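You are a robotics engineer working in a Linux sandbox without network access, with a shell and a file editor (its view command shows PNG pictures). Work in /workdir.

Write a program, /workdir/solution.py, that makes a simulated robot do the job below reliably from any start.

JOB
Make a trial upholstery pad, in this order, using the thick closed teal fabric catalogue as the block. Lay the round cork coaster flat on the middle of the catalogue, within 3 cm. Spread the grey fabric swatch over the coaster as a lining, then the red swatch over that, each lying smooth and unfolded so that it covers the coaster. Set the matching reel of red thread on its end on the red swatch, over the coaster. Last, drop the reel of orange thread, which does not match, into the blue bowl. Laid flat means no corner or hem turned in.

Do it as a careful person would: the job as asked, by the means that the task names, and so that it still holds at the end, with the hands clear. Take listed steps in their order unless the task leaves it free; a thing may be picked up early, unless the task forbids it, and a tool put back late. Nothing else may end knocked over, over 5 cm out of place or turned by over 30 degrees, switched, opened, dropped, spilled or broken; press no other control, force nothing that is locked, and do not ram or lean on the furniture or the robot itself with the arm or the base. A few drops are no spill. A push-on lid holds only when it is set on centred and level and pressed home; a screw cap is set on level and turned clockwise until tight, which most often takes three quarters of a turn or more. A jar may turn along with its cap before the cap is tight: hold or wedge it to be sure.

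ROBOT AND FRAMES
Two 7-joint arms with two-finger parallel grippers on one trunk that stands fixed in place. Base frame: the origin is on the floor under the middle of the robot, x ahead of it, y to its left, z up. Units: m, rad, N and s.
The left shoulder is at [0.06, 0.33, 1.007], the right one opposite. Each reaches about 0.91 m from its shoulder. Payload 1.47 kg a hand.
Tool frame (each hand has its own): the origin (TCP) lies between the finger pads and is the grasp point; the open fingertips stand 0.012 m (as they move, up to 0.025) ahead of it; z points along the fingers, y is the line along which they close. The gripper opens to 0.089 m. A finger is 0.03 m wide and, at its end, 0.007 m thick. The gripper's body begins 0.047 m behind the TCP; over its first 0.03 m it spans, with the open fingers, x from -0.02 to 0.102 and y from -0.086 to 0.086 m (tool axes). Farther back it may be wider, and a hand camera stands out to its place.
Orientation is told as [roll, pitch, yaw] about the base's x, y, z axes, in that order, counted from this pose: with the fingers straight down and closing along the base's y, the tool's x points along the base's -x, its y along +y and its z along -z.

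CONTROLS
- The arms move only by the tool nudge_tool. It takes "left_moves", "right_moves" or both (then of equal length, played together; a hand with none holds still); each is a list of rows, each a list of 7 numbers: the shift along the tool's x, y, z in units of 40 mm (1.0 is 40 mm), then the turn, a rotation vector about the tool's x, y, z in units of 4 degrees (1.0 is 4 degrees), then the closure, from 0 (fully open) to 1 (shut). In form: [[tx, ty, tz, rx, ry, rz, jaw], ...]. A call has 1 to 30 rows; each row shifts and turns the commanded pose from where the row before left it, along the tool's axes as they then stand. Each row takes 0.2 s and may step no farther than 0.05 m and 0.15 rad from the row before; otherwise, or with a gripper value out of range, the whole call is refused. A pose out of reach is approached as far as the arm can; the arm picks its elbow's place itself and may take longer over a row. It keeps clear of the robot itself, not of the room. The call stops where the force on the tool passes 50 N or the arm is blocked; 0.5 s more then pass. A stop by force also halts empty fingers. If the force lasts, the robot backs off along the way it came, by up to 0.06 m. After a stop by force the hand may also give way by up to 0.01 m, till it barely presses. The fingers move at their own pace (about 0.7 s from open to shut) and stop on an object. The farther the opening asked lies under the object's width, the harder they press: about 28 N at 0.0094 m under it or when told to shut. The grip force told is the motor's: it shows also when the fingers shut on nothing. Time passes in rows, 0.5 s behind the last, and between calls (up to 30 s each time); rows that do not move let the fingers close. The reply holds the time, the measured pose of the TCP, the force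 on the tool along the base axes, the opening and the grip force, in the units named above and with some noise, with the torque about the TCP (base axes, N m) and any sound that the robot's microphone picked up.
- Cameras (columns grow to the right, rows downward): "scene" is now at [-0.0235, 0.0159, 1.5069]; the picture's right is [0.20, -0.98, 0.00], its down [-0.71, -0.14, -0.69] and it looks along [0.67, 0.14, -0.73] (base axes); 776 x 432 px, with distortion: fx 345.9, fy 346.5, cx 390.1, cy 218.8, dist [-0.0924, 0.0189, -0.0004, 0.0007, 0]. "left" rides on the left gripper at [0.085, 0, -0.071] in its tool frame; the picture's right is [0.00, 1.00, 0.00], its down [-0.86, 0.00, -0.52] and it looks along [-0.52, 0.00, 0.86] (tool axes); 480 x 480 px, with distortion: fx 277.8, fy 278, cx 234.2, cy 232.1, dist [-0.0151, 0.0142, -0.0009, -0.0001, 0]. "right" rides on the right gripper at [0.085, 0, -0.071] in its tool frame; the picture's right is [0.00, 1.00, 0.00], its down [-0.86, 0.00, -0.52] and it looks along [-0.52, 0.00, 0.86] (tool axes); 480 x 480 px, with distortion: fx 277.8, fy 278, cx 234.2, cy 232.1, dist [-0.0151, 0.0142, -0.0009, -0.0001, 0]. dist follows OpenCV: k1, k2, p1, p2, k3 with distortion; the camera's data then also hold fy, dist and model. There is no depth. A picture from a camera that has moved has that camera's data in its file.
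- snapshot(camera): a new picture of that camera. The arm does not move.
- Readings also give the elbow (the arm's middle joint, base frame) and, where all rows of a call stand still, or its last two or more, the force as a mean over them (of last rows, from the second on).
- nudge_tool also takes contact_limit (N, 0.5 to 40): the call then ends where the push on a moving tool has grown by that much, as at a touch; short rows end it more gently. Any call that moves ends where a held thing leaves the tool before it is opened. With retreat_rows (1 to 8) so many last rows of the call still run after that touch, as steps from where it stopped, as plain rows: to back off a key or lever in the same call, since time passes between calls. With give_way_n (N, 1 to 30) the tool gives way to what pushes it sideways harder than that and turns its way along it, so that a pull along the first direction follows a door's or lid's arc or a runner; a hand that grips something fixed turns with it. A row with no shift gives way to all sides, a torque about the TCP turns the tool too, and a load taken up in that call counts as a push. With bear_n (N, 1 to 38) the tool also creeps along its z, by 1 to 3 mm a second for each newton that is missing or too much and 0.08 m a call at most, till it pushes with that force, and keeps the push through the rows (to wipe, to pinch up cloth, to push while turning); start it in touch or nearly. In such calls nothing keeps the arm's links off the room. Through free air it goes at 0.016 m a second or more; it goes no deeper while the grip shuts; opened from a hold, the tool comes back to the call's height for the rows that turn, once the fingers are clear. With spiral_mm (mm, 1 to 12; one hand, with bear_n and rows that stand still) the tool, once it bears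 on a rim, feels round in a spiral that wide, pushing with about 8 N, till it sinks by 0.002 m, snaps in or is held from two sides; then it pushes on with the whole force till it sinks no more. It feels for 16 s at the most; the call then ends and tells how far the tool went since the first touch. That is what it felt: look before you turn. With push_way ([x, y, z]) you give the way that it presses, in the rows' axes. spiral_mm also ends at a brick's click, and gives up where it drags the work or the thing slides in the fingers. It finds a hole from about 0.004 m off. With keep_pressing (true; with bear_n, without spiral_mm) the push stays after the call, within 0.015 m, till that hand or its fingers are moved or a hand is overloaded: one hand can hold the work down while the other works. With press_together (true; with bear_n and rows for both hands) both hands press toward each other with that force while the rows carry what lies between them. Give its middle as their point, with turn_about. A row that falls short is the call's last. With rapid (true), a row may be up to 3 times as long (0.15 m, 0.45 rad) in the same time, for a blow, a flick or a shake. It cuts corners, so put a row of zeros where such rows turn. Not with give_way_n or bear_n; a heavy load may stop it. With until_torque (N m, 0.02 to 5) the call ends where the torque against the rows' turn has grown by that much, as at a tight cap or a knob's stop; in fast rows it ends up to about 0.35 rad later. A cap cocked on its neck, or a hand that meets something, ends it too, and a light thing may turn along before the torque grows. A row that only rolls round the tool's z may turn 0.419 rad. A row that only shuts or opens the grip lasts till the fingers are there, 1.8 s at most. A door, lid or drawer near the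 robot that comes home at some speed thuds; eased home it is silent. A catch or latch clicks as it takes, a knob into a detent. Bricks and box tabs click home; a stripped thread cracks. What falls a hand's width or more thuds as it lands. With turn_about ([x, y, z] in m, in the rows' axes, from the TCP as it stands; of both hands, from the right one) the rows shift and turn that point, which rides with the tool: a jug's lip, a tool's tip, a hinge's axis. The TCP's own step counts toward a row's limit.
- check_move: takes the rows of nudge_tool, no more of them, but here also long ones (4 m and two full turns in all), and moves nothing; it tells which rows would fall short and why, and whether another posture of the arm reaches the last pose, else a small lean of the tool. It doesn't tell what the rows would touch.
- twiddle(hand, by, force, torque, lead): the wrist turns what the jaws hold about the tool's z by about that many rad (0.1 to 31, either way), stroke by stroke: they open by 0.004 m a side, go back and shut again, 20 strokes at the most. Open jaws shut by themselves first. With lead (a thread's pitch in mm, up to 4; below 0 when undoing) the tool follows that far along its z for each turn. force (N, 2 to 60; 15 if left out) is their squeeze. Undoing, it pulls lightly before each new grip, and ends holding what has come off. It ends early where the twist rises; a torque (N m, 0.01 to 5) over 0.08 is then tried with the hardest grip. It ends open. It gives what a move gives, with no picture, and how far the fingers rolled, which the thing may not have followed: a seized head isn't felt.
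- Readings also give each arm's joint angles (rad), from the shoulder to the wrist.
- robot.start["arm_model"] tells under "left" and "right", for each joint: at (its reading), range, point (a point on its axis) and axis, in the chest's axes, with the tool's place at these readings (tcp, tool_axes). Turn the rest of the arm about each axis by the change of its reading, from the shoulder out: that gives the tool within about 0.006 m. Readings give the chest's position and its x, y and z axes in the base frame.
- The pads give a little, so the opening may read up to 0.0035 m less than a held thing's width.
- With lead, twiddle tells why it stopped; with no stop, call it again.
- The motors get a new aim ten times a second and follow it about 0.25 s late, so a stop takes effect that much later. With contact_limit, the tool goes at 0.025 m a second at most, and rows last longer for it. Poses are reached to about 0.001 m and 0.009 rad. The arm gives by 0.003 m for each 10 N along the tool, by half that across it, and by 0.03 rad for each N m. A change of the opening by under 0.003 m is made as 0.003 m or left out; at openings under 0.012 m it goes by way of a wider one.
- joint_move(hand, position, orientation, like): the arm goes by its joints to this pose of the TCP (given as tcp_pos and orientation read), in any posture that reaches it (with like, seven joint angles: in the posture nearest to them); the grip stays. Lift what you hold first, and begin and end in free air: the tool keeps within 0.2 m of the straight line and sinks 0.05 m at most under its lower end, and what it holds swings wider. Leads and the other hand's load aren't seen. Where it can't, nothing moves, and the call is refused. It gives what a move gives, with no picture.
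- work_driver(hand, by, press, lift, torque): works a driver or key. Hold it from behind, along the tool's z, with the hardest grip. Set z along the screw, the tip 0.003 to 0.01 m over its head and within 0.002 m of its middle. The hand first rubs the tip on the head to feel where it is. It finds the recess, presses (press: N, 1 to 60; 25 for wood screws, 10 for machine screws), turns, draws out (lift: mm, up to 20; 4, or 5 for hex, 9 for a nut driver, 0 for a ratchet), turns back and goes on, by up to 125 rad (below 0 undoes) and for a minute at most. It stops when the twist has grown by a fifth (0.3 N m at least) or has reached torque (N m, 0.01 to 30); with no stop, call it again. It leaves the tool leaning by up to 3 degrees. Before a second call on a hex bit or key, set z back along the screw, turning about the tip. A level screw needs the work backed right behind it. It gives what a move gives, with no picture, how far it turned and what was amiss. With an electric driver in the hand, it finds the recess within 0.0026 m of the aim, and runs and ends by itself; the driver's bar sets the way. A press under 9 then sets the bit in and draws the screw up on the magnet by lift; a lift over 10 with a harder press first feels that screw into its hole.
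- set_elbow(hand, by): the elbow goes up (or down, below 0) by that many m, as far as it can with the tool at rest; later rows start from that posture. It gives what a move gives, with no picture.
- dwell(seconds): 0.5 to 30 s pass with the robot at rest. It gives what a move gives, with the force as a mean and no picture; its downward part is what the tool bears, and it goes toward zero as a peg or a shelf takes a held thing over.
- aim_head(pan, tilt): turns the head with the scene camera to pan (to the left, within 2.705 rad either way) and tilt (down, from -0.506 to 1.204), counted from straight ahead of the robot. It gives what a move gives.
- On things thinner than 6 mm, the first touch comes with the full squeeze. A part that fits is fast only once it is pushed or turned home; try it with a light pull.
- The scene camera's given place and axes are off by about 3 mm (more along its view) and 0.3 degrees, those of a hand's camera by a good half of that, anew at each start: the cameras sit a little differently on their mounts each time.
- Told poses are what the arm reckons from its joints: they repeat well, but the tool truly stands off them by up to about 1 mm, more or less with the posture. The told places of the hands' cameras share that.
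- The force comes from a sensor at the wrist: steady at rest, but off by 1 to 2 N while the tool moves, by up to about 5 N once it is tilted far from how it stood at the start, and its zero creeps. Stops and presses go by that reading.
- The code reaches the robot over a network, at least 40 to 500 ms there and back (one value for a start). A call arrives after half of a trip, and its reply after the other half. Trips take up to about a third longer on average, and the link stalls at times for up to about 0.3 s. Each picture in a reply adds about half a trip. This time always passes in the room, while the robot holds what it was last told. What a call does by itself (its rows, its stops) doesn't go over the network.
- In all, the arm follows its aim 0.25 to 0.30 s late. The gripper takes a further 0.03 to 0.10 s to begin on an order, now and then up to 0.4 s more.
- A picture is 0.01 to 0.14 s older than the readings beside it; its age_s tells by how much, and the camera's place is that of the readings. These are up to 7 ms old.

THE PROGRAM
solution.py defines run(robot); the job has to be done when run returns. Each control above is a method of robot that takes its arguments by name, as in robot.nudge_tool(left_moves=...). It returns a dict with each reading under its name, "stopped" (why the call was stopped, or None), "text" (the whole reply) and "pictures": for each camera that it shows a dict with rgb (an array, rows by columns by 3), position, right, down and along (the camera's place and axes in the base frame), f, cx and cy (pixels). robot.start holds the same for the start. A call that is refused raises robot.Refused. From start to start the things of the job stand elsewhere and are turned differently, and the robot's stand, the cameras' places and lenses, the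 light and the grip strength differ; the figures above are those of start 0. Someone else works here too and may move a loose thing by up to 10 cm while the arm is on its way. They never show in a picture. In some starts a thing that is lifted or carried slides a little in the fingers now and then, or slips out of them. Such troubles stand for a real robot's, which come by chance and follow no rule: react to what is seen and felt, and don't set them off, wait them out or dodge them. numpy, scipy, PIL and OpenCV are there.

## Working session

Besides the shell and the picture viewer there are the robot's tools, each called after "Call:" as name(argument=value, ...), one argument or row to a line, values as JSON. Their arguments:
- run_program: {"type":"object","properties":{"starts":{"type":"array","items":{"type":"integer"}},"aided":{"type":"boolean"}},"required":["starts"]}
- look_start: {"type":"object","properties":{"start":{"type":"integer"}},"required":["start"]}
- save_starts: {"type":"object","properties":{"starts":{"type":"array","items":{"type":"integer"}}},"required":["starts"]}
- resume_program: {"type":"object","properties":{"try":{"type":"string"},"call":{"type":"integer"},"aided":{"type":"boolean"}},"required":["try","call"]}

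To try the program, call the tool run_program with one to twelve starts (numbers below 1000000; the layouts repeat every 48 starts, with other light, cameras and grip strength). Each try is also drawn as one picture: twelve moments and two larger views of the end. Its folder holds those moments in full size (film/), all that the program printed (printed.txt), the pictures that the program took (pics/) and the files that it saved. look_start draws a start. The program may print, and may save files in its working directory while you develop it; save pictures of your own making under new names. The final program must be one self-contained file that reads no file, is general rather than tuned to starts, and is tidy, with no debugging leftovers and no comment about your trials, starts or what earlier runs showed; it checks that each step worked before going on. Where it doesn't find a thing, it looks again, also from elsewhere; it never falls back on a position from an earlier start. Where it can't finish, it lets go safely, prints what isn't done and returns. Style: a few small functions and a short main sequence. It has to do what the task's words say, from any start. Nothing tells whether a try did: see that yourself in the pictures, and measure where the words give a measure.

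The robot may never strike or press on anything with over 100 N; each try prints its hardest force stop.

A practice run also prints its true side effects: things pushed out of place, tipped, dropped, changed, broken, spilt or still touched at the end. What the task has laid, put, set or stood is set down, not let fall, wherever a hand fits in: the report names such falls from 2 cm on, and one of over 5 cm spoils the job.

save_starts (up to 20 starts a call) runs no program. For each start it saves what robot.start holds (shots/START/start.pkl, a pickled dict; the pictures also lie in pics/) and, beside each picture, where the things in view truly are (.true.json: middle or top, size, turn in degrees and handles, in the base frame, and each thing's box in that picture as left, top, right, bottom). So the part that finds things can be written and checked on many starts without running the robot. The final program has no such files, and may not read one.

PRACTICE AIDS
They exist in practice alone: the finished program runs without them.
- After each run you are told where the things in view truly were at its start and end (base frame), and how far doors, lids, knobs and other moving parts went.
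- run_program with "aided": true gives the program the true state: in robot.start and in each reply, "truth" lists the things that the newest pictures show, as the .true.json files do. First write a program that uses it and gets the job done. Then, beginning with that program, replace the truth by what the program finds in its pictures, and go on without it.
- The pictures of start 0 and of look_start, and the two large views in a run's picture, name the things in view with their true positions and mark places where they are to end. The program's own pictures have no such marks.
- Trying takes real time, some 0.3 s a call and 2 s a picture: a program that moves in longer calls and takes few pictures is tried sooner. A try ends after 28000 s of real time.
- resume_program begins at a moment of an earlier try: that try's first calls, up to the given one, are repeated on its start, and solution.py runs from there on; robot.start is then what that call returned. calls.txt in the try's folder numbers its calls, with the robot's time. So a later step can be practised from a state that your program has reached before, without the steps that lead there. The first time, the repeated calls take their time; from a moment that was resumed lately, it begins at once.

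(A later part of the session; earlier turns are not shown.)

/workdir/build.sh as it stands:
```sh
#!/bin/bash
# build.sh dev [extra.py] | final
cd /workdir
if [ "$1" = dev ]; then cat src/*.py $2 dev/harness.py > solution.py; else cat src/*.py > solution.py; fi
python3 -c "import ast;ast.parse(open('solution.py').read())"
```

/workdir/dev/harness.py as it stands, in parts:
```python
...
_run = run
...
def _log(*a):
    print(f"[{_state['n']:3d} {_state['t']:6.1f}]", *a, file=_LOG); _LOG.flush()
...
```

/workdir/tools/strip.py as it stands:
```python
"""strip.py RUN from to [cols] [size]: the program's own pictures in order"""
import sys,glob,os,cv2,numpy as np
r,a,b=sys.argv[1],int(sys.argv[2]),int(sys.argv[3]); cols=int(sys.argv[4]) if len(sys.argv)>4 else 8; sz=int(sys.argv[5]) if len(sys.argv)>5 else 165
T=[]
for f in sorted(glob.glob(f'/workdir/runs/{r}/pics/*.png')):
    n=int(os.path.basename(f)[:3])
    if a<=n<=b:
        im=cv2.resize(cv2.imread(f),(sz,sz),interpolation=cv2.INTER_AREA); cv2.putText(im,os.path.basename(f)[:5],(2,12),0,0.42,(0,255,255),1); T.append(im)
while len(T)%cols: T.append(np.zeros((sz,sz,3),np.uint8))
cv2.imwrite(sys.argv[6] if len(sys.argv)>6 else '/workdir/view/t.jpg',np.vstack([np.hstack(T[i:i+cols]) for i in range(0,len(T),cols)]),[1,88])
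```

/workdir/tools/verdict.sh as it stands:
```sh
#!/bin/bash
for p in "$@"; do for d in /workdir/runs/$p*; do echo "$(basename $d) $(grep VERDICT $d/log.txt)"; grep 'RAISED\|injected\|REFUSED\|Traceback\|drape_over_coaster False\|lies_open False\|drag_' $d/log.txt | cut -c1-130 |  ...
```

Call:
run_program(
  starts=[273,255,269],
  aided=true,
)

```text
start 273: the program ran to its end; ended at 358 s after 181 calls; force stops 0; side effects: none; picture: runs/080_start273/film.png
truly, at the start (base frame, m): coaster middle [0.63, 0.405, 0.753], turned -122.0 degrees; fabric catalogue middle [0.545, 0.043, 0.764], turned -152.0 degrees; fabric swatch middle [0.796, 0.089, 0.751], its own corners [[0.729, 0.153, 0.751], [0.733, 0.024, 0.751], [0.862, 0.026, 0.751], [0.858, 0.155, 0.751]], 100% lying open; coaster top [0.63, 0.405, 0.756], turned -122.0 degrees; fabric swatch middle [0.796, -0.071, 0.751], its own corners [[0.734, -0.003, 0.752], [0.728, -0.132, 0.751], [0.857, -0.139, 0.751], [0.863, -0.01, 0.751]], 100% lying open; thread spool middle [0.478, -0.122, 0.771], turned -57.0 degrees; thread spool middle [0.614, -0.15, 0.771], turned -77.0 degrees; slop bowl middle [0.553, -0.564, 0.793], turned -124.0 degrees; fabric catalogue cover middle [0.547, 0.04, 0.776], turned to -0.0 degrees (shut 0.0, open 178.0)
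truly, at the end (base frame, m): fabric catalogue middle [0.545, 0.043, 0.764], turned -152.0 degrees; fabric swatch middle [0.548, 0.04, 0.783], its own corners [[0.575, 0.127, 0.779], [0.461, 0.065, 0.779], [0.523, -0.048, 0.779], [0.634, 0.019, 0.779]], 100% lying open; coaster top [0.546, 0.037, 0.784], turned -82.0 degrees; fabric swatch middle [0.546, 0.039, 0.785], its own corners [[0.46, 0.068, 0.781], [0.519, -0.047, 0.78], [0.633, 0.014, 0.781], [0.568, 0.125, 0.781]], 100% lying open; thread spool middle [0.545, 0.04, 0.808], turned -61.0 degrees; thread spool middle [0.555, -0.565, 0.777], turned -126.0 degrees; slop bowl middle [0.553, -0.564, 0.793], turned -124.0 degrees
truly, parts that move: fabric catalogue cover turns from 0 (shut) to 178 (open) degrees: -0 at the start, -0 to -0 on the way, -0 at the end; sewing drawer slides from 0 (shut) to 320 (open) mm: 0 at the start, 0 to 0 on the way, 0 at the end; sticky lint roll turns from 0 (shut) to 360 (open) degrees: -0 at the start, -0 to -0 on the way, -0 at the end; dial turns from 0 (shut) to 355 (open) degrees: 0 at the start, 0 to 0 on the way, 0 at the end; linen drawer slides from 0 (shut) to 320 (open) mm: 0 at the start, 0 to 0 on the way, 0 at the end; iron heat dial turns from 0 (shut) to 270 (open) degrees: 0 at the start, 0 to 0 on the way, 0 at the end

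start 255: the program ran to its end; ended at 317 s after 172 calls; force stops 0; side effects: none; picture: runs/080_start255/film.png
truly, at the start (base frame, m): coaster middle [0.28, 0.565, 0.753], turned 134.0 degrees; fabric catalogue middle [0.471, 0.449, 0.764], turned -31.0 degrees; fabric swatch middle [0.535, 0.662, 0.751], its own corners [[0.442, 0.659, 0.751], [0.537, 0.571, 0.751], [0.626, 0.663, 0.751], [0.532, 0.752, 0.751]], 100% lying open; coaster top [0.28, 0.565, 0.756], turned 134.0 degrees; fabric swatch middle [0.648, 0.548, 0.751], its own corners [[0.556, 0.553, 0.752], [0.643, 0.457, 0.751], [0.74, 0.544, 0.751], [0.652, 0.639, 0.751]], 100% lying open; thread spool middle [0.377, 0.337, 0.771], turned 26.0 degrees; thread spool middle [0.578, 0.246, 0.771], turned -45.0 degrees; slop bowl middle [0.807, 0.107, 0.793], turned 171.0 degrees; fabric swatch middle [0.309, 0.888, 0.751], its own corners [[0.216, 0.884, 0.751], [0.312, 0.797, 0.751], [0.4, 0.891, 0.751], [0.304, 0.978, 0.751]], 100% lying open
truly, at the end (base frame, m): fabric catalogue middle [0.471, 0.449, 0.764], turned -31.0 degrees; fabric swatch middle [0.475, 0.444, 0.783], its own corners [[0.393, 0.402, 0.779], [0.516, 0.364, 0.779], [0.556, 0.483, 0.779], [0.434, 0.524, 0.779]], 100% lying open; coaster top [0.473, 0.447, 0.784], turned 147.0 degrees; fabric swatch middle [0.474, 0.447, 0.785], its own corners [[0.385, 0.422, 0.781], [0.499, 0.361, 0.78], [0.562, 0.468, 0.779], [0.45, 0.533, 0.779]], 100% lying open; thread spool middle [0.474, 0.445, 0.808], turned -20.0 degrees; thread spool middle [0.805, 0.104, 0.777], turned -52.0 degrees; slop bowl middle [0.807, 0.107, 0.793], turned 171.0 degrees
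truly, parts that move: fabric catalogue cover turns from 0 (shut) to 178 (open) degrees: -0 at the start, -0 to -0 on the way, -0 at the end; sticky lint roll turns from 0 (shut) to 360 (open) degrees: -0 at the start, -0 to -0 on the way, -0 at the end; sewing drawer slides from 0 (shut) to 320 (open) mm: 0 at the start, 0 to 0 on the way, 0 at the end; dial turns from 0 (shut) to 355 (open) degrees: 0 at the start, 0 to 0 on the way, 0 at the end; linen drawer slides from 0 (shut) to 320 (open) mm: 0 at the start, 0 to 0 on the way, 0 at the end

start 269: the program ran to its end; ended at 307 s after 161 calls; force stops 0; side effects: none; picture: runs/080_start269/film.png
truly, at the start (base frame, m): coaster middle [0.634, 0.163, 0.753], turned 176.0 degrees; fabric catalogue middle [0.554, -0.077, 0.764], turned -165.0 degrees; fabric swatch middle [0.796, 0.039, 0.751], its own corners [[0.729, 0.103, 0.751], [0.733, -0.026, 0.751], [0.862, -0.024, 0.751], [0.858, 0.105, 0.751]], 100% lying open; coaster top [0.634, 0.163, 0.756], turned 176.0 degrees; fabric swatch middle [0.796, -0.121, 0.751], its own corners [[0.734, -0.053, 0.752], [0.728, -0.182, 0.751], [0.857, -0.189, 0.751], [0.863, -0.06, 0.751]], 100% lying open; thread spool middle [0.564, -0.24, 0.771], turned 28.0 degrees; thread spool middle [0.65, -0.301, 0.771], turned 136.0 degrees; slop bowl middle [0.514, -0.62, 0.793], turned -13.0 degrees; fabric catalogue cover middle [0.555, -0.08, 0.776], turned to -0.0 degrees (shut 0.0, open 178.0)
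truly, at the end (base frame, m): fabric catalogue middle [0.554, -0.077, 0.764], turned -165.0 degrees; fabric swatch middle [0.556, -0.076, 0.783], its own corners [[0.596, 0.006, 0.779], [0.474, -0.037, 0.779], [0.518, -0.158, 0.779], [0.638, -0.112, 0.779]], 100% lying open; coaster top [0.556, -0.077, 0.784], turned -159.0 degrees; fabric swatch middle [0.554, -0.07, 0.785], its own corners [[0.483, -0.014, 0.779], [0.499, -0.142, 0.779], [0.627, -0.125, 0.78], [0.605, 0.002, 0.78]], 100% lying open; thread spool middle [0.556, -0.075, 0.808], turned 44.0 degrees; thread spool middle [0.527, -0.643, 0.77], turned -81.0 degrees; slop bowl middle [0.514, -0.62, 0.793], turned -13.0 degrees
truly, parts that move: fabric catalogue cover turns from 0 (shut) to 178 (open) degrees: -0 at the start, -0 to -0 on the way, -0 at the end; sewing drawer slides from 0 (shut) to 320 (open) mm: 0 at the start, 0 to 0 on the way, 0 at the end; sticky lint roll turns from 0 (shut) to 360 (open) degrees: -0 at the start, -0 to -0 on the way, -0 at the end; dial turns from 0 (shut) to 355 (open) degrees: 0 at the start, 0 to 0 on the way, 0 at the end; linen drawer slides from 0 (shut) to 320 (open) mm: 0 at the start, 0 to 0 on the way, 0 at the end; iron heat dial turns from 0 (shut) to 270 (open) degrees: 0 at the start, 0 to 0 on the way, 0 at the end
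```

```bash
cd /workdir && tools/verdict.sh 080; grep SEE runs/080_start273/log.txt | awk '{$1="";print}' | cut -c1-110 | uniq | head -70; python3 tools/strip.py 080_start273 0 200 9 150
```

```text
080_start255 [172  316.1] VERDICT GOOD coaster 3 | margin 11 open 1.0 top 0.788 | margin 13 open 1.0 top 0.79 | reel 2 tilt 0 | bowl 4 | setbacks 2 slips 0 drapes 3 pinches 2
      [119  218.1] << RAISED grasp Setback('the reel was missed')
      [119  218.1] << RAISED take_reel Setback('the reel was missed')
080_start269 [161  307.2] VERDICT GOOD coaster 2 | margin 12 open 1.0 top 0.788 | margin 7 open 1.0 top 0.791 | reel 2 tilt 0 | bowl 26 | setbacks 0 slips 0 drapes 3 pinches 2
080_start273 [181  357.2] VERDICT GOOD coaster 6 | margin 11 open 1.0 top 0.789 | margin 11 open 1.0 top 0.79 | reel 3 tilt 0 | bowl 2 | setbacks 0 slips 0 drapes 2 pinches 2
 6 15.3] SEE catalogue 0.87 ok [0.538 0.041 0.75 ] 27 err [-7. -2.] centre=[0.545, 0.043, 0.764] tilt=0
 6 15.3] SEE coaster 0.78 ok [0.619 0.4 0.75 ] -3 err [-11. -5.] centre=[0.63, 0.405, 0.753] tilt=0
 6 15.3] SEE grey swatch 0.89 ok [0.786 0.087 0.75 ] 1 err [-10. -2.] centre=[0.796, 0.089, 0.751] lies_open=1
 6 15.3] SEE red swatch 0.73 ok [ 0.784 -0.073 0.75 ] -3 err [-12. -2.] centre=[0.796, -0.071, 0.751] lies_ope
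 6 15.3] SEE red reel 0.35 ok [ 0.468 -0.122 0.75 ] -3 err [-10. -0.] centre=[0.478, -0.122, 0.771] tilt=0
 6 15.3] SEE orange reel 0.73 ok [ 0.605 -0.151 0.75 ] -3 err [-9. -1.] centre=[0.614, -0.15, 0.771] tilt=0
 6 15.3] SEE bowl 0.85 ok [ 0.538 -0.559 0.75 ] -3 err [-15. 5.] centre=[0.553, -0.564, 0.793] tilt=0
 11 25.4] SEE catalogue 0.92 ok [0.547 0.041 0.75 ] 28 err [ 2. -2.] centre=[0.545, 0.043, 0.764] tilt=0
 13 28.5] SEE coaster 0.94 ok [0.632 0.404 0.75 ] -3 err [ 2. -1.] centre=[0.63, 0.405, 0.753] tilt=0
 15 31.2] SEE table corner 0.93 ok [0.444 0.522 0.75 ] -1
 17 33.7] SEE table corner 0.92 ok [0.444 0.52 0.75 ] -1
 19 36.0] SEE coaster 0.94 ok [0.632 0.405 0.75 ] -3 err [ 2. -0.] centre=[0.63, 0.405, 0.753] tilt=0
 28 55.3] SEE catalogue 0.93 ok [0.547 0.041 0.75 ] 28 err [ 2. -2.] centre=[0.545, 0.043, 0.764] tilt=0
 30 59.0] SEE coaster 0.96 ok [0.526 0.499 0.75 ] -3 err [ 3. -0.] centre=[0.523, 0.499, 0.753] tilt=0
 43 86.5] SEE catalogue 0.93 ok [0.548 0.041 0.75 ] 28 err [ 3. -2.] centre=[0.545, 0.043, 0.764] tilt=0
 45 89.5] SEE coaster 0.94 ok [0.529 0.306 0.75 ] -3 err [ 1. -1.] centre=[0.528, 0.307, 0.753] tilt=0
 54 110.3] SEE catalogue 0.93 ok [0.547 0.041 0.75 ] 28 err [ 2. -2.] centre=[0.545, 0.043, 0.764] tilt=0
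 56 113.9] SEE coaster 0.96 ok [0.516 0.501 0.75 ] -3 err [3. 0.] centre=[0.513, 0.501, 0.753] tilt=0
 65 137.3] SEE catalogue 0.41 NO [0.551 0.044 0.75 ] 25 err [6. 1.] centre=[0.545, 0.043, 0.764] tilt=0
 75 154.7] SEE catalogue 0.93 ok [0.548 0.041 0.75 ] 28 err [ 3. -2.] centre=[0.545, 0.043, 0.764] tilt=0
 77 156.7] SEE coaster 0.96 ok [0.546 0.036 0.778] -3 err [ 0. -1.] centre=[0.546, 0.037, 0.781] tilt=0
 79 158.6] SEE catalogue 0.93 ok [0.547 0.041 0.75 ] 28 err [ 2. -2.] centre=[0.545, 0.043, 0.764] tilt=0
 81 161.3] SEE grey swatch 0.93 ok [0.798 0.087 0.75 ] 1 err [ 2. -2.] centre=[0.796, 0.089, 0.751] lies_open=
 87 173.2] SEE grey swatch 0.55 ok [0.799 0.087 0.75 ] 1 err [ 1. -1.] centre=[0.798, 0.088, 0.751] lies_open=
 91 188.2] SEE catalogue 0.58 ok [0.548 0.042 0.75 ] 28 err [ 3. -1.] centre=[0.545, 0.043, 0.764] tilt=0
 94 195.5] SEE grey swatch 0.69 ok [0.552 0.04 0.778] 209 err [-0. -2.] centre=[0.552, 0.042, 0.787] lies_open
 218.9] SEE catalogue 0.78 ok [0.547 0.045 0.75 ] 28 err [2. 2.] centre=[0.545, 0.043, 0.764] tilt=0
 220.8] SEE grey swatch 0.70 ok [0.548 0.042 0.778] 26 err [-0. 3.] centre=[0.548, 0.039, 0.783] lies_open=1.0
 222.6] SEE catalogue 0.80 ok [0.547 0.045 0.75 ] 28 err [2. 2.] centre=[0.545, 0.043, 0.764] tilt=0
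 225.5] SEE red swatch 0.77 ok [ 0.796 -0.068 0.75 ] -3 err [-0. 3.] centre=[0.796, -0.071, 0.751] lies_open=1
 237.3] SEE red swatch 0.52 ok [ 0.797 -0.07 0.75 ] -3 err [-0. -0.] centre=[0.797, -0.07, 0.751] lies_open=1.
 247.7] SEE catalogue 0.60 ok [0.544 0.047 0.75 ] 28 err [-1. 4.] centre=[0.545, 0.043, 0.764] tilt=0
 255.1] SEE red swatch 0.66 ok [0.543 0.041 0.778] 297 err [-1. 0.] centre=[0.544, 0.041, 0.788] lies_open=0.9
 267.3] SEE catalogue 0.75 ok [0.546 0.045 0.75 ] 28 err [1. 2.] centre=[0.545, 0.043, 0.764] tilt=0
 269.2] SEE red swatch 0.75 ok [0.546 0.041 0.778] 28 err [-2. 1.] centre=[0.548, 0.04, 0.783] lies_open=1.0 t
 271.2] SEE catalogue 0.77 ok [0.547 0.045 0.75 ] 28 err [2. 2.] centre=[0.545, 0.043, 0.764] tilt=0
 271.2] SEE red reel 0.00 NO [0.525 0.022 0.786] 0 err [ 47. 144.] centre=[0.478, -0.122, 0.771] tilt=0
 274.2] SEE red reel 0.00 NO [ 0.358 -0.232 0.75 ] -97 err [-120. -110.] centre=[0.478, -0.122, 0.771] tilt=0
 274.2] SEE red reel 0.85 ok [ 0.477 -0.122 0.75 ] 0 err [-1. 0.] centre=[0.478, -0.122, 0.771] tilt=0
 285.4] SEE catalogue 0.55 ok [0.546 0.046 0.75 ] 27 err [1. 3.] centre=[0.545, 0.043, 0.764] tilt=0
 307.7] SEE catalogue 0.86 ok [0.548 0.041 0.75 ] 28 err [ 3. -2.] centre=[0.545, 0.043, 0.764] tilt=0
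 307.7] SEE red reel 0.77 ok [0.548 0.038 0.786] 0 err [ 3. -2.] centre=[0.545, 0.04, 0.808] tilt=0
 316.2] SEE bowl 0.96 ok [ 0.554 -0.564 0.75 ] -3 err [1. 0.] centre=[0.553, -0.564, 0.793] tilt=0
 320.4] SEE orange reel 0.00 NO [ 0.608 -0.155 0.75 ] -84 err [-6. -5.] centre=[0.614, -0.15, 0.771] tilt=0
 320.4] SEE orange reel 0.94 ok [ 0.614 -0.149 0.75 ] 0 err [-0. 1.] centre=[0.614, -0.15, 0.771] tilt=0
 338.2] SEE bowl 0.59 ok [ 0.552 -0.564 0.75 ] -3 err [-1. 0.] centre=[0.553, -0.564, 0.793] tilt=0
 351.3] SEE bowl 0.84 ok [ 0.554 -0.563 0.75 ] -3 err [1. 1.] centre=[0.553, -0.564, 0.793] tilt=0
```

View /workdir/view/t.jpg

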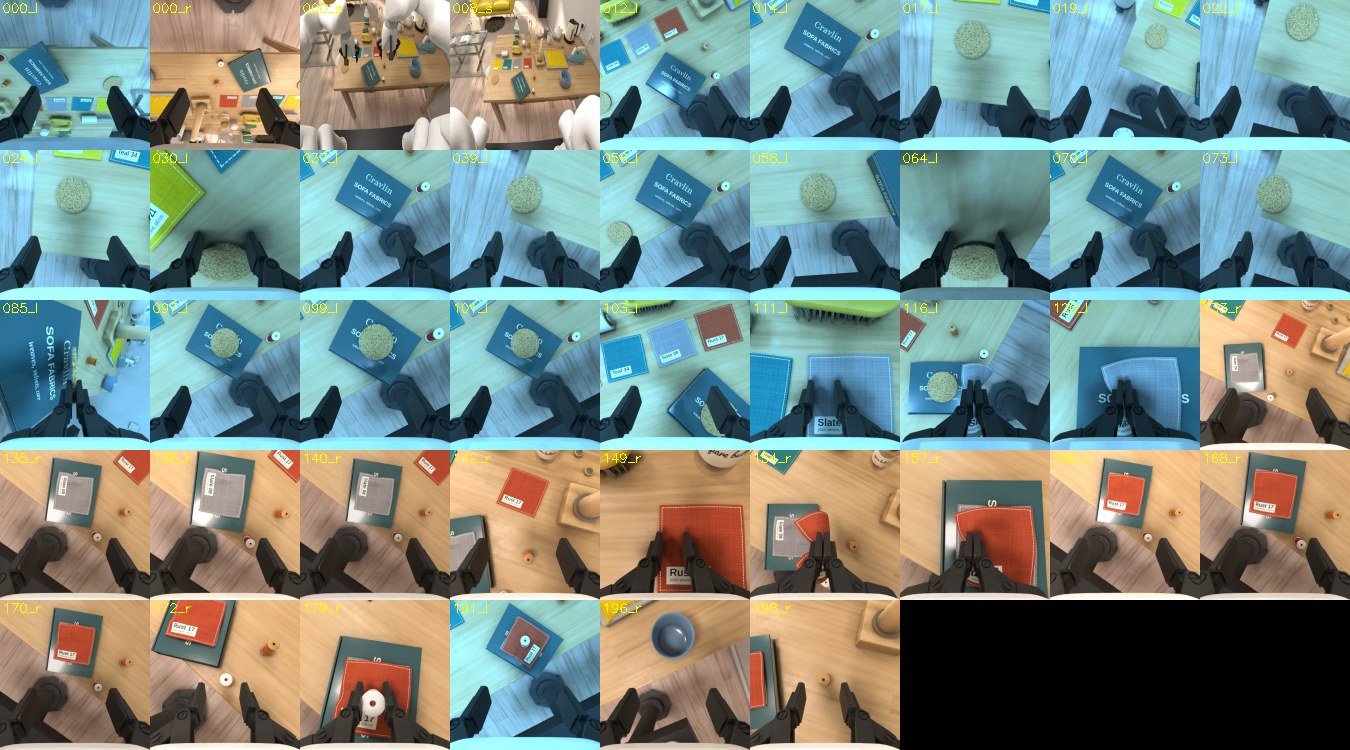

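```bash
cd /workdir && cat > dev/x13.py <<'E'
_CASTS = [(1.3, 0.95, 0.68), (0.6, 1, 1.3), (0.8, 1.1, 0.8), (1.15, 0.85, 1.15), (0.55, 0.55, 0.55), (1.25, 1.25, 1.25), (0.75, 0.95, 1.4)]
class _Cast:
    def __init__(s, robot):
        s._r = robot; s.start = robot.start; s.Refused = robot.Refused
        rng = np.random.default_rng(int(abs(robot.start['left_tcp_pos'][0]) * 1e4 + abs(robot.start['right_tcp_pos'][1]) * 1e6))
        s.g = {c: np.array(_CASTS[rng.integers(len(_CASTS))]) for c in ('scene', 'left', 'right')}
        _log('injected', s.g)
    def __getattr__(s, name): return getattr(s._r, name)
    def snapshot(s, camera):
        r = s._r.snapshot(camera=camera); p = r['pictures'][camera]
        p['rgb'] = np.clip(p['rgb'] * s.g[camera], 0, 255).astype(np.uint8)
        return r
def _experiment(robot): _run(_Cast(robot))
E
./build.sh dev dev/x13.py
```

```text
(no output)
```

Call:
run_program(
  starts=[5001,5002,5003,5004,5005,5006,5007,5008,5009,5010,5011,5012],
  aided=true,
)

```text
start 5001: the program ran to its end; ended at 411 s after 199 calls; force stops 0; side effects: none; picture: runs/081_start5001/film.png
truly, at the start (base frame, m): coaster middle [0.472, 0.295, 0.753], turned 172.0 degrees; fabric catalogue middle [0.483, 0.025, 0.764], turned 79.0 degrees; fabric swatch middle [0.746, 0.089, 0.751], its own corners [[0.679, 0.153, 0.751], [0.683, 0.024, 0.751], [0.812, 0.026, 0.751], [0.808, 0.155, 0.751]], 100% lying open; coaster top [0.472, 0.295, 0.756], turned 172.0 degrees; fabric swatch middle [0.746, -0.071, 0.751], its own corners [[0.684, -0.003, 0.752], [0.678, -0.132, 0.751], [0.807, -0.139, 0.751], [0.813, -0.01, 0.751]], 100% lying open; thread spool middle [0.638, -0.241, 0.771], turned -56.0 degrees; thread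 spool middle [0.542, -0.157, 0.771], turned 52.0 degrees; slop bowl middle [0.463, -0.338, 0.793], turned -171.0 degrees; fabric catalogue cover middle [0.48, 0.025, 0.776], turned to -0.0 degrees (shut 0.0, open 178.0); spare sofa leg middle [0.75, -0.26, 0.879], turned -86.0 degrees; spare corner block middle [0.75, -0.26, 0.769], turned -86.0 degrees
truly, at the end (base frame, m): fabric catalogue middle [0.483, 0.025, 0.764], turned 79.0 degrees; fabric swatch middle [0.484, 0.028, 0.783], its own corners [[0.418, 0.093, 0.779], [0.423, -0.036, 0.779], [0.544, -0.038, 0.779], [0.547, 0.091, 0.779]], 99% lying open; coaster top [0.483, 0.026, 0.784], turned -155.0 degrees; fabric swatch middle [0.491, 0.025, 0.785], its own corners [[0.417, -0.03, 0.781], [0.544, -0.047, 0.78], [0.565, 0.076, 0.779], [0.438, 0.097, 0.78]], 100% lying open; thread spool middle [0.484, 0.028, 0.808], turned -5.0 degrees; thread spool middle [0.466, -0.336, 0.777], turned 16.0 degrees; slop bowl middle [0.463, -0.338, 0.793], turned -171.0 degrees
truly, parts that move: fabric catalogue cover turns from 0 (shut) to 178 (open) degrees: -0 at the start, -0 to -0 on the way, -0 at the end; sewing drawer slides from 0 (shut) to 320 (open) mm: 0 at the start, 0 to 0 on the way, 0 at the end; sticky lint roll turns from 0 (shut) to 360 (open) degrees: -0 at the start, -0 to -0 on the way, -0 at the end; dial turns from 0 (shut) to 355 (open) degrees: 0 at the start, 0 to 0 on the way, 0 at the end

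start 5002: the program ran to its end; ended at 399 s after 195 calls; force stops 0; side effects: spool on the floor; picture: runs/081_start5002/film.png
truly, at the start (base frame, m): coaster middle [0.711, 0.282, 0.753], turned -87.0 degrees; fabric catalogue middle [0.595, 0.049, 0.764], turned -90.0 degrees; fabric swatch middle [0.846, 0.089, 0.751], its own corners [[0.779, 0.153, 0.751], [0.783, 0.024, 0.751], [0.912, 0.026, 0.751], [0.908, 0.155, 0.751]], 100% lying open; coaster top [0.711, 0.282, 0.756], turned -87.0 degrees; fabric swatch middle [0.846, -0.071, 0.751], its own corners [[0.784, -0.003, 0.752], [0.778, -0.132, 0.751], [0.907, -0.139, 0.751], [0.913, -0.01, 0.751]], 100% lying open; thread spool middle [0.505, -0.251, 0.771], turned -31.0 degrees; thread spool middle [0.554, -0.311, 0.771], turned -132.0 degrees; slop bowl middle [0.608, -0.479, 0.793], turned 131.0 degrees
truly, at the end (base frame, m): fabric catalogue middle [0.595, 0.049, 0.764], turned -90.0 degrees; fabric swatch middle [0.596, 0.044, 0.783], its own corners [[0.528, 0.105, 0.779], [0.537, -0.024, 0.779], [0.665, -0.015, 0.779], [0.651, 0.114, 0.779]], 100% lying open; coaster top [0.594, 0.048, 0.784], turned -64.0 degrees; fabric swatch middle [0.601, 0.051, 0.785], its own corners [[0.531, 0.11, 0.781], [0.547, -0.018, 0.781], [0.668, -0.009, 0.781], [0.659, 0.12, 0.779]], 100% lying open; thread spool middle [0.626, -0.069, 0.014], turned -67.0 degrees; thread spool middle [0.554, -0.311, 0.771], turned -132.0 degrees; slop bowl middle [0.608, -0.479, 0.793], turned 131.0 degrees
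truly, parts that move: fabric catalogue cover turns from 0 (shut) to 178 (open) degrees: -0 at the start, -0 to -0 on the way, -0 at the end; sewing drawer slides from 0 (shut) to 320 (open) mm: 0 at the start, 0 to 0 on the way, 0 at the end; sticky lint roll turns from 0 (shut) to 360 (open) degrees: -0 at the start, -0 to -0 on the way, -0 at the end; dial turns from 0 (shut) to 355 (open) degrees: 0 at the start, 0 to 0 on the way, 0 at the end
Stopped: the red reel is not to be found within reach. Not done: stand the red reel on the pad; drop the orange reel into the bowl.

start 5003: the program ran to its end; ended at 43 s after 26 calls; force stops 0; side effects: none; picture: runs/081_start5003/film.png
truly, at the start (base frame, m): coaster middle [0.66, 0.389, 0.753], turned 88.0 degrees; fabric catalogue middle [0.575, -0.053, 0.764], turned -176.0 degrees; fabric swatch middle [0.846, 0.039, 0.751], its own corners [[0.779, 0.103, 0.751], [0.783, -0.026, 0.751], [0.912, -0.024, 0.751], [0.908, 0.105, 0.751]], 100% lying open; coaster top [0.66, 0.389, 0.756], turned 88.0 degrees; fabric swatch middle [0.846, -0.121, 0.751], its own corners [[0.784, -0.052, 0.752], [0.778, -0.182, 0.751], [0.907, -0.189, 0.751], [0.913, -0.059, 0.751]], 100% lying open; thread spool middle [0.619, -0.298, 0.771], turned -30.0 degrees; thread spool middle [0.72, -0.382, 0.771], turned -88.0 degrees; slop bowl middle [0.58, -0.426, 0.793], turned 27.0 degrees; fabric catalogue cover middle [0.575, -0.056, 0.776], turned to -0.0 degrees (shut 0.0, open 178.0)
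truly, at the end (base frame, m): coaster middle [0.66, 0.389, 0.753], turned 88.0 degrees; fabric catalogue middle [0.575, -0.053, 0.764], turned -176.0 degrees; fabric swatch middle [0.846, 0.039, 0.751], its own corners [[0.779, 0.103, 0.751], [0.783, -0.026, 0.751], [0.912, -0.024, 0.751], [0.908, 0.105, 0.751]], 100% lying open; coaster top [0.66, 0.389, 0.756], turned 88.0 degrees; fabric swatch middle [0.846, -0.121, 0.751], its own corners [[0.784, -0.052, 0.752], [0.778, -0.182, 0.751], [0.907, -0.189, 0.751], [0.913, -0.059, 0.751]], 100% lying open; thread spool middle [0.619, -0.298, 0.771], turned -30.0 degrees; thread spool middle [0.72, -0.382, 0.771], turned -88.0 degrees; slop bowl middle [0.58, -0.426, 0.793], turned 27.0 degrees
truly, parts that move: fabric catalogue cover turns from 0 (shut) to 178 (open) degrees: -0 at the start, -0 to -0 on the way, -0 at the end; sewing drawer slides from 0 (shut) to 320 (open) mm: 0 at the start, 0 to 0 on the way, 0 at the end; sticky lint roll turns from 0 (shut) to 360 (open) degrees: -0 at the start, -0 to -0 on the way, -0 at the end
Stopped: the table's edge cannot be made out. Not done: lay the coaster on the catalogue; spread the grey swatch; spread the red swatch; stand the red reel on the pad; drop the orange reel into the bowl.

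start 5004: the program ran to its end; ended at 363 s after 188 calls; force stops 0; side effects: none; picture: runs/081_start5004/film.png
truly, at the start (base frame, m): coaster middle [0.621, 0.377, 0.753], turned 51.0 degrees; fabric catalogue middle [0.599, -0.043, 0.764], turned 3.0 degrees; fabric swatch middle [0.846, 0.039, 0.751], its own corners [[0.779, 0.103, 0.751], [0.783, -0.026, 0.751], [0.912, -0.024, 0.751], [0.908, 0.105, 0.751]], 100% lying open; coaster top [0.621, 0.377, 0.756], turned 51.0 degrees; fabric swatch middle [0.846, -0.121, 0.751], its own corners [[0.784, -0.052, 0.752], [0.778, -0.182, 0.751], [0.907, -0.189, 0.751], [0.913, -0.059, 0.751]], 100% lying open; thread spool middle [0.754, -0.273, 0.771], turned 8.0 degrees; thread spool middle [0.546, -0.295, 0.771], turned -83.0 degrees; slop bowl middle [0.575, -0.595, 0.793], turned -74.0 degrees; fabric catalogue cover middle [0.599, -0.04, 0.776], turned to -0.0 degrees (shut 0.0, open 178.0)
truly, at the end (base frame, m): fabric catalogue middle [0.599, -0.043, 0.764], turned 3.0 degrees; fabric swatch middle [0.596, -0.049, 0.783], its own corners [[0.525, 0.005, 0.779], [0.545, -0.123, 0.779], [0.672, -0.1, 0.779], [0.64, 0.026, 0.779]], 99% lying open; coaster top [0.6, -0.044, 0.784], turned 91.0 degrees; fabric swatch middle [0.608, -0.048, 0.786], its own corners [[0.537, 0.009, 0.782], [0.555, -0.119, 0.781], [0.676, -0.107, 0.779], [0.663, 0.022, 0.779]], 100% lying open; thread spool middle [0.603, -0.043, 0.808], turned 55.0 degrees; thread spool middle [0.581, -0.61, 0.77], turned -101.0 degrees; slop bowl middle [0.575, -0.595, 0.793], turned -74.0 degrees
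truly, parts that move: fabric catalogue cover turns from 0 (shut) to 178 (open) degrees: -0 at the start, -0 to -0 on the way, -0 at the end; sewing drawer slides from 0 (shut) to 320 (open) mm: 0 at the start, 0 to 0 on the way, 0 at the end; sticky lint roll turns from 0 (shut) to 360 (open) degrees: -0 at the start, -0 to -0 on the way, -0 at the end; dial turns from 0 (shut) to 355 (open) degrees: 0 at the start, 0 to 0 on the way, 0 at the end; linen drawer slides from 0 (shut) to 320 (open) mm: 0 at the start, 0 to 0 on the way, 0 at the end

start 5005: the program ran to its end; ended at 318 s after 165 calls; force stops 0; side effects: none; picture: runs/081_start5005/film.png
truly, at the start (base frame, m): coaster middle [0.548, 0.523, 0.753], turned -77.0 degrees; fabric catalogue middle [0.472, 0.097, 0.764], turned 179.0 degrees; fabric swatch middle [0.746, 0.139, 0.751], its own corners [[0.679, 0.203, 0.751], [0.683, 0.074, 0.751], [0.812, 0.076, 0.751], [0.808, 0.205, 0.751]], 100% lying open; coaster top [0.548, 0.523, 0.756], turned -77.0 degrees; fabric swatch middle [0.746, -0.021, 0.751], its own corners [[0.684, 0.047, 0.752], [0.678, -0.082, 0.751], [0.807, -0.089, 0.751], [0.813, 0.04, 0.751]], 100% lying open; thread spool middle [0.642, -0.082, 0.771], turned -131.0 degrees; thread spool middle [0.499, -0.077, 0.771], turned 67.0 degrees; slop bowl middle [0.525, -0.514, 0.793], turned 54.0 degrees; fabric catalogue cover middle [0.472, 0.094, 0.776], turned to -0.0 degrees (shut 0.0, open 178.0)
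truly, at the end (base frame, m): fabric catalogue middle [0.472, 0.097, 0.764], turned 179.0 degrees; fabric swatch middle [0.472, 0.096, 0.783], its own corners [[0.402, 0.156, 0.779], [0.414, 0.027, 0.779], [0.539, 0.035, 0.779], [0.531, 0.164, 0.779]], 100% lying open; coaster top [0.475, 0.095, 0.784], turned -55.0 degrees; fabric swatch middle [0.477, 0.093, 0.786], its own corners [[0.409, 0.153, 0.781], [0.419, 0.024, 0.781], [0.547, 0.036, 0.78], [0.529, 0.164, 0.781]], 100% lying open; thread spool middle [0.471, 0.096, 0.808], turned -93.0 degrees; thread spool middle [0.524, -0.512, 0.777], turned 16.0 degrees; slop bowl middle [0.525, -0.514, 0.793], turned 54.0 degrees
truly, parts that move: fabric catalogue cover turns from 0 (shut) to 178 (open) degrees: -0 at the start, -0 to -0 on the way, -0 at the end; sewing drawer slides from 0 (shut) to 320 (open) mm: 0 at the start, 0 to 0 on the way, 0 at the end; sticky lint roll turns from 0 (shut) to 360 (open) degrees: -0 at the start, -0 to -0 on the way, -0 at the end; dial turns from 0 (shut) to 355 (open) degrees: 0 at the start, 0 to 0 on the way, 0 at the end; linen drawer slides from 0 (shut) to 320 (open) mm: 0 at the start, 0 to 0 on the way, 0 at the end; iron heat dial turns from 0 (shut) to 270 (open) degrees: 0 at the start, 0 to 0 on the way, 0 at the end

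start 5006: the program ran to its end; ended at 333 s after 172 calls; force stops 0; side effects: none; picture: runs/081_start5006/film.png
truly, at the start (base frame, m): coaster middle [0.489, 0.301, 0.753], turned 132.0 degrees; fabric catalogue middle [0.497, 0.068, 0.764], turned 135.0 degrees; fabric swatch middle [0.746, 0.139, 0.751], its own corners [[0.679, 0.203, 0.751], [0.683, 0.074, 0.751], [0.812, 0.076, 0.751], [0.808, 0.205, 0.751]], 100% lying open; coaster top [0.489, 0.301, 0.756], turned 132.0 degrees; fabric swatch middle [0.746, -0.021, 0.751], its own corners [[0.684, 0.047, 0.752], [0.678, -0.082, 0.751], [0.807, -0.089, 0.751], [0.813, 0.04, 0.751]], 100% lying open; thread spool middle [0.451, -0.125, 0.771], turned 176.0 degrees; thread spool middle [0.441, -0.271, 0.771], turned -30.0 degrees; slop bowl middle [0.516, -0.535, 0.793], turned 156.0 degrees; fabric catalogue cover middle [0.495, 0.065, 0.776], turned to -0.0 degrees (shut 0.0, open 178.0); spare sofa leg middle [0.75, -0.21, 0.879], turned -86.0 degrees
truly, at the end (base frame, m): fabric catalogue middle [0.497, 0.068, 0.764], turned 135.0 degrees; fabric swatch middle [0.505, 0.073, 0.783], its own corners [[0.507, 0.164, 0.779], [0.414, 0.074, 0.779], [0.504, -0.018, 0.779], [0.594, 0.075, 0.779]], 100% lying open; coaster top [0.5, 0.071, 0.784], turned 152.0 degrees; fabric swatch middle [0.507, 0.07, 0.785], its own corners [[0.42, 0.044, 0.779], [0.535, -0.013, 0.779], [0.594, 0.091, 0.779], [0.482, 0.156, 0.779]], 100% lying open; thread spool middle [0.501, 0.074, 0.808], turned -169.0 degrees; thread spool middle [0.519, -0.534, 0.777], turned -71.0 degrees; slop bowl middle [0.516, -0.535, 0.793], turned 156.0 degrees
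truly, parts that move: fabric catalogue cover turns from 0 (shut) to 178 (open) degrees: -0 at the start, -0 to -0 on the way, -0 at the end; sewing drawer slides from 0 (shut) to 320 (open) mm: 0 at the start, 0 to 0 on the way, 0 at the end; sticky lint roll turns from 0 (shut) to 360 (open) degrees: -0 at the start, -0 to -0 on the way, -0 at the end; left light switch rocker turns from -7 (shut) to 7 (open) degrees: 7 at the start, 7 to 7 on the way, 7 at the end; dial turns from 0 (shut) to 355 (open) degrees: 0 at the start, 0 to 0 on the way, 0 at the end; linen drawer slides from 0 (shut) to 320 (open) mm: 0 at the start, 0 to 0 on the way, 0 at the end; iron heat dial turns from 0 (shut) to 270 (open) degrees: 0 at the start, 0 to 0 on the way, 0 at the end

start 5007: the program ran to its end; ended at 339 s after 188 calls; force stops 0; side effects: none; picture: runs/081_start5007/film.png
truly, at the start (base frame, m): coaster middle [0.28, 0.565, 0.753], turned 134.0 degrees; fabric catalogue middle [0.471, 0.449, 0.764], turned -31.0 degrees; fabric swatch middle [0.535, 0.662, 0.751], its own corners [[0.442, 0.659, 0.751], [0.537, 0.571, 0.751], [0.626, 0.663, 0.751], [0.532, 0.752, 0.751]], 100% lying open; coaster top [0.28, 0.565, 0.756], turned 134.0 degrees; fabric swatch middle [0.648, 0.548, 0.751], its own corners [[0.556, 0.553, 0.752], [0.643, 0.457, 0.751], [0.74, 0.544, 0.751], [0.652, 0.639, 0.751]], 100% lying open; thread spool middle [0.377, 0.337, 0.771], turned 26.0 degrees; thread spool middle [0.578, 0.246, 0.771], turned -45.0 degrees; slop bowl middle [0.807, 0.107, 0.793], turned 171.0 degrees
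truly, at the end (base frame, m): fabric catalogue middle [0.413, 0.45, 0.764], turned -31.0 degrees; fabric swatch middle [0.412, 0.457, 0.783], its own corners [[0.322, 0.444, 0.779], [0.425, 0.367, 0.779], [0.503, 0.47, 0.779], [0.397, 0.545, 0.779]], 100% lying open; fabric swatch middle [0.411, 0.458, 0.785], its own corners [[0.322, 0.438, 0.781], [0.432, 0.37, 0.781], [0.5, 0.479, 0.78], [0.388, 0.544, 0.78]], 100% lying open; thread spool middle [0.808, 0.109, 0.777], turned -41.0 degrees; slop bowl middle [0.807, 0.107, 0.793], turned 171.0 degrees
truly, parts that move: fabric catalogue cover turns from 0 (shut) to 178 (open) degrees: -0 at the start, -0 to -0 on the way, -0 at the end; sticky lint roll turns from 0 (shut) to 360 (open) degrees: -0 at the start, -0 to -0 on the way, -0 at the end; sewing drawer slides from 0 (shut) to 320 (open) mm: 0 at the start, 0 to 0 on the way, 0 at the end; dial turns from 0 (shut) to 355 (open) degrees: 0 at the start, 0 to 0 on the way, 0 at the end; linen drawer slides from 0 (shut) to 320 (open) mm: 0 at the start, 0 to 0 on the way, 0 at the end

start 5008: the program ran to its end; ended at 282 s after 155 calls; force stops 0; side effects: none; picture: runs/081_start5008/film.png
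truly, at the start (base frame, m): coaster middle [0.583, 0.29, 0.753], turned -127.0 degrees; fabric catalogue middle [0.519, -0.074, 0.764], turned -75.0 degrees; fabric swatch middle [0.796, 0.039, 0.751], its own corners [[0.729, 0.103, 0.751], [0.733, -0.026, 0.751], [0.862, -0.024, 0.751], [0.858, 0.105, 0.751]], 100% lying open; coaster top [0.583, 0.29, 0.756], turned -127.0 degrees; fabric swatch middle [0.796, -0.121, 0.751], its own corners [[0.734, -0.053, 0.752], [0.728, -0.182, 0.751], [0.857, -0.189, 0.751], [0.863, -0.06, 0.751]], 100% lying open; thread spool middle [0.599, -0.262, 0.771], turned -164.0 degrees; thread spool middle [0.482, -0.29, 0.771], turned -104.0 degrees; slop bowl middle [0.56, -0.465, 0.793], turned -39.0 degrees; fabric catalogue cover middle [0.522, -0.074, 0.776], turned to -0.0 degrees (shut 0.0, open 178.0)
truly, at the end (base frame, m): fabric catalogue middle [0.519, -0.074, 0.764], turned -75.0 degrees; fabric swatch middle [0.526, -0.074, 0.783], its own corners [[0.587, -0.007, 0.779], [0.458, -0.014, 0.779], [0.467, -0.143, 0.779], [0.595, -0.131, 0.779]], 100% lying open; coaster top [0.521, -0.078, 0.784], turned -104.0 degrees; fabric swatch middle [0.52, -0.077, 0.785], its own corners [[0.437, -0.041, 0.779], [0.485, -0.16, 0.779], [0.604, -0.112, 0.78], [0.553, 0.005, 0.779]], 100% lying open; thread spool middle [0.517, -0.075, 0.808], turned -111.0 degrees; thread spool middle [0.56, -0.466, 0.777], turned -133.0 degrees; slop bowl middle [0.56, -0.465, 0.793], turned -39.0 degrees
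truly, parts that move: fabric catalogue cover turns from 0 (shut) to 178 (open) degrees: -0 at the start, -0 to -0 on the way, -0 at the end; sewing drawer slides from 0 (shut) to 320 (open) mm: 0 at the start, 0 to 0 on the way, 0 at the end; sticky lint roll turns from 0 (shut) to 360 (open) degrees: -0 at the start, -0 to -0 on the way, -0 at the end; dial turns from 0 (shut) to 355 (open) degrees: 0 at the start, 0 to 0 on the way, 0 at the end; linen drawer slides from 0 (shut) to 320 (open) mm: 0 at the start, 0 to 0 on the way, 0 at the end

start 5009: the program ran to its end; ended at 638 s after 386 calls; force stops 0; side effects: none; picture: runs/081_start5009/film.png
truly, at the start (base frame, m): coaster middle [0.631, 0.46, 0.753], turned -89.0 degrees; fabric catalogue middle [0.582, 0.278, 0.764], turned -3.0 degrees; fabric swatch middle [0.796, 0.139, 0.751], its own corners [[0.729, 0.203, 0.751], [0.733, 0.074, 0.751], [0.862, 0.076, 0.751], [0.858, 0.205, 0.751]], 100% lying open; coaster top [0.631, 0.46, 0.756], turned -89.0 degrees; fabric swatch middle [0.796, -0.021, 0.751], its own corners [[0.734, 0.047, 0.752], [0.728, -0.082, 0.751], [0.857, -0.089, 0.751], [0.863, 0.04, 0.751]], 100% lying open; thread spool middle [0.592, -0.128, 0.771], turned 96.0 degrees; thread spool middle [0.472, 0.014, 0.771], turned 7.0 degrees; slop bowl middle [0.602, -0.279, 0.793], turned -146.0 degrees; fabric catalogue cover middle [0.582, 0.282, 0.776], turned to -0.0 degrees (shut 0.0, open 178.0)
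truly, at the end (base frame, m): fabric catalogue middle [0.582, 0.278, 0.764], turned -3.0 degrees; fabric swatch middle [0.585, 0.281, 0.783], its own corners [[0.513, 0.338, 0.779], [0.532, 0.21, 0.779], [0.654, 0.222, 0.779], [0.641, 0.351, 0.779]], 100% lying open; coaster top [0.583, 0.28, 0.784], turned -56.0 degrees; fabric swatch middle [0.582, 0.285, 0.785], its own corners [[0.516, 0.348, 0.781], [0.521, 0.219, 0.779], [0.648, 0.223, 0.781], [0.642, 0.352, 0.781]], 100% lying open; thread spool middle [0.582, 0.277, 0.808], turned 148.0 degrees; thread spool middle [0.472, 0.014, 0.771], turned 7.0 degrees; slop bowl middle [0.602, -0.279, 0.793], turned -146.0 degrees
truly, parts that move: fabric catalogue cover turns from 0 (shut) to 178 (open) degrees: -0 at the start, -0 to -0 on the way, -0 at the end; sewing drawer slides from 0 (shut) to 320 (open) mm: 0 at the start, 0 to 0 on the way, 0 at the end; sticky lint roll turns from 0 (shut) to 360 (open) degrees: -0 at the start, -0 to -0 on the way, -0 at the end; dial turns from 0 (shut) to 355 (open) degrees: 0 at the start, 0 to 0 on the way, 0 at the end
Stopped: the red reel does not come to its place. Not done: stand the red reel on the pad; drop the orange reel into the bowl.

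start 5010: the program ran to its end; ended at 399 s after 181 calls; force stops 0; side effects: none; picture: runs/081_start5010/film.png
truly, at the start (base frame, m): coaster middle [0.56, 0.315, 0.753], turned -57.0 degrees; fabric catalogue middle [0.587, -0.089, 0.764], turned 13.0 degrees; fabric swatch middle [0.796, 0.039, 0.751], its own corners [[0.729, 0.103, 0.751], [0.733, -0.026, 0.751], [0.862, -0.024, 0.751], [0.858, 0.105, 0.751]], 100% lying open; coaster top [0.56, 0.315, 0.756], turned -57.0 degrees; fabric swatch middle [0.796, -0.121, 0.751], its own corners [[0.734, -0.052, 0.752], [0.728, -0.182, 0.751], [0.857, -0.189, 0.751], [0.863, -0.059, 0.751]], 100% lying open; thread spool middle [0.693, -0.319, 0.771], turned -123.0 degrees; thread spool middle [0.612, -0.234, 0.771], turned -36.0 degrees; slop bowl middle [0.553, -0.359, 0.793], turned -11.0 degrees; fabric catalogue cover middle [0.587, -0.086, 0.776], turned to -0.0 degrees (shut 0.0, open 178.0)
truly, at the end (base frame, m): fabric catalogue middle [0.587, -0.089, 0.764], turned 13.0 degrees; fabric swatch middle [0.585, -0.098, 0.783], its own corners [[0.636, -0.023, 0.779], [0.509, -0.05, 0.779], [0.537, -0.176, 0.779], [0.662, -0.143, 0.779]], 100% lying open; coaster top [0.587, -0.092, 0.784], turned -40.0 degrees; fabric swatch middle [0.588, -0.091, 0.785], its own corners [[0.504, -0.056, 0.781], [0.555, -0.174, 0.78], [0.669, -0.128, 0.779], [0.623, -0.009, 0.779]], 100% lying open; thread spool middle [0.585, -0.09, 0.808], turned -9.0 degrees; thread spool middle [0.555, -0.357, 0.777], turned 37.0 degrees; slop bowl middle [0.553, -0.359, 0.793], turned -11.0 degrees
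truly, parts that move: fabric catalogue cover turns from 0 (shut) to 178 (open) degrees: -0 at the start, -0 to -0 on the way, -0 at the end; sewing drawer slides from 0 (shut) to 320 (open) mm: 0 at the start, 0 to 0 on the way, 0 at the end; sticky lint roll turns from 0 (shut) to 360 (open) degrees: -0 at the start, -0 to -0 on the way, -0 at the end; dial turns from 0 (shut) to 355 (open) degrees: 0 at the start, 0 to 0 on the way, 0 at the end

start 5011: the program ran to its end; ended at 319 s after 169 calls; force stops 0; side effects: none; picture: runs/081_start5011/film.png
truly, at the start (base frame, m): coaster middle [0.541, 0.187, 0.753], turned -146.0 degrees; fabric catalogue middle [0.621, -0.177, 0.764], turned 16.0 degrees; fabric swatch middle [0.846, 0.039, 0.751], its own corners [[0.779, 0.103, 0.751], [0.783, -0.026, 0.751], [0.912, -0.024, 0.751], [0.908, 0.105, 0.751]], 100% lying open; coaster top [0.541, 0.187, 0.756], turned -146.0 degrees; fabric swatch middle [0.846, -0.121, 0.751], its own corners [[0.784, -0.053, 0.752], [0.778, -0.182, 0.751], [0.907, -0.189, 0.751], [0.913, -0.06, 0.751]], 100% lying open; thread spool middle [0.518, -0.411, 0.771], turned -176.0 degrees; slop bowl middle [0.615, -0.636, 0.793], turned 82.0 degrees; fabric catalogue cover middle [0.62, -0.173, 0.776], turned to -0.0 degrees (shut 0.0, open 178.0)
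truly, at the end (base frame, m): fabric catalogue middle [0.621, -0.177, 0.764], turned 16.0 degrees; fabric swatch middle [0.635, -0.174, 0.783], its own corners [[0.642, -0.084, 0.779], [0.545, -0.168, 0.779], [0.629, -0.265, 0.779], [0.723, -0.177, 0.779]], 100% lying open; coaster top [0.623, -0.185, 0.784], turned -131.0 degrees; fabric swatch middle [0.627, -0.181, 0.785], its own corners [[0.542, -0.147, 0.779], [0.596, -0.263, 0.779], [0.709, -0.217, 0.779], [0.661, -0.098, 0.781]], 100% lying open; thread spool middle [0.627, -0.183, 0.808], turned -151.0 degrees; slop bowl middle [0.615, -0.636, 0.793], turned 82.0 degrees
truly, parts that move: fabric catalogue cover turns from 0 (shut) to 178 (open) degrees: -0 at the start, -0 to -0 on the way, -0 at the end; sewing drawer slides from 0 (shut) to 320 (open) mm: 0 at the start, 0 to 0 on the way, 0 at the end; sticky lint roll turns from 0 (shut) to 360 (open) degrees: -0 at the start, -0 to -0 on the way, -0 at the end; dial turns from 0 (shut) to 355 (open) degrees: 0 at the start, 0 to 0 on the way, 0 at the end; linen drawer slides from 0 (shut) to 320 (open) mm: 0 at the start, 0 to 0 on the way, 0 at the end; iron heat dial turns from 0 (shut) to 270 (open) degrees: 0 at the start, 0 to 0 on the way, 0 at the end

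start 5012: the program ran to its end; ended at 302 s after 160 calls; force stops 0; side effects: none; picture: runs/081_start5012/film.png
truly, at the start (base frame, m): coaster middle [0.648, 0.324, 0.753], turned 96.0 degrees; fabric catalogue middle [0.535, 0.103, 0.764], turned 91.0 degrees; fabric swatch middle [0.796, 0.089, 0.751], its own corners [[0.729, 0.153, 0.751], [0.733, 0.024, 0.751], [0.862, 0.026, 0.751], [0.858, 0.155, 0.751]], 100% lying open; coaster top [0.648, 0.324, 0.756], turned 96.0 degrees; fabric swatch middle [0.796, -0.071, 0.751], its own corners [[0.734, -0.002, 0.752], [0.728, -0.132, 0.751], [0.857, -0.139, 0.751], [0.863, -0.009, 0.751]], 100% lying open; thread spool middle [0.541, -0.263, 0.771], turned -71.0 degrees; thread spool middle [0.7, -0.251, 0.771], turned -23.0 degrees; slop bowl middle [0.523, -0.559, 0.793], turned -40.0 degrees; fabric catalogue cover middle [0.532, 0.103, 0.776], turned to -0.0 degrees (shut 0.0, open 178.0); spare sofa leg middle [0.8, -0.26, 0.879], turned -86.0 degrees
truly, at the end (base frame, m): fabric catalogue middle [0.535, 0.103, 0.764], turned 91.0 degrees; fabric swatch middle [0.537, 0.095, 0.783], its own corners [[0.464, 0.151, 0.779], [0.483, 0.023, 0.779], [0.607, 0.038, 0.779], [0.592, 0.166, 0.779]], 100% lying open; coaster top [0.54, 0.098, 0.784], turned 119.0 degrees; fabric swatch middle [0.54, 0.107, 0.785], its own corners [[0.475, 0.171, 0.779], [0.479, 0.041, 0.781], [0.607, 0.046, 0.781], [0.597, 0.175, 0.779]], 100% lying open; thread spool middle [0.54, 0.1, 0.808], turned -37.0 degrees; thread spool middle [0.524, -0.557, 0.777], turned -32.0 degrees; slop bowl middle [0.523, -0.559, 0.793], turned -40.0 degrees
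truly, parts that move: fabric catalogue cover turns from 0 (shut) to 178 (open) degrees: -0 at the start, -0 to -0 on the way, -0 at the end; sewing drawer slides from 0 (shut) to 320 (open) mm: 0 at the start, 0 to 0 on the way, 0 at the end; sticky lint roll turns from 0 (shut) to 360 (open) degrees: -0 at the start, -0 to -0 on the way, -0 at the end; dial turns from 0 (shut) to 355 (open) degrees: 0 at the start, 0 to 0 on the way, 0 at the end; linen drawer slides from 0 (shut) to 320 (open) mm: 0 at the start, 0 to 0 on the way, 0 at the end; iron heat dial turns from 0 (shut) to 270 (open) degrees: 0 at the start, 0 to 0 on the way, 0 at the end
```

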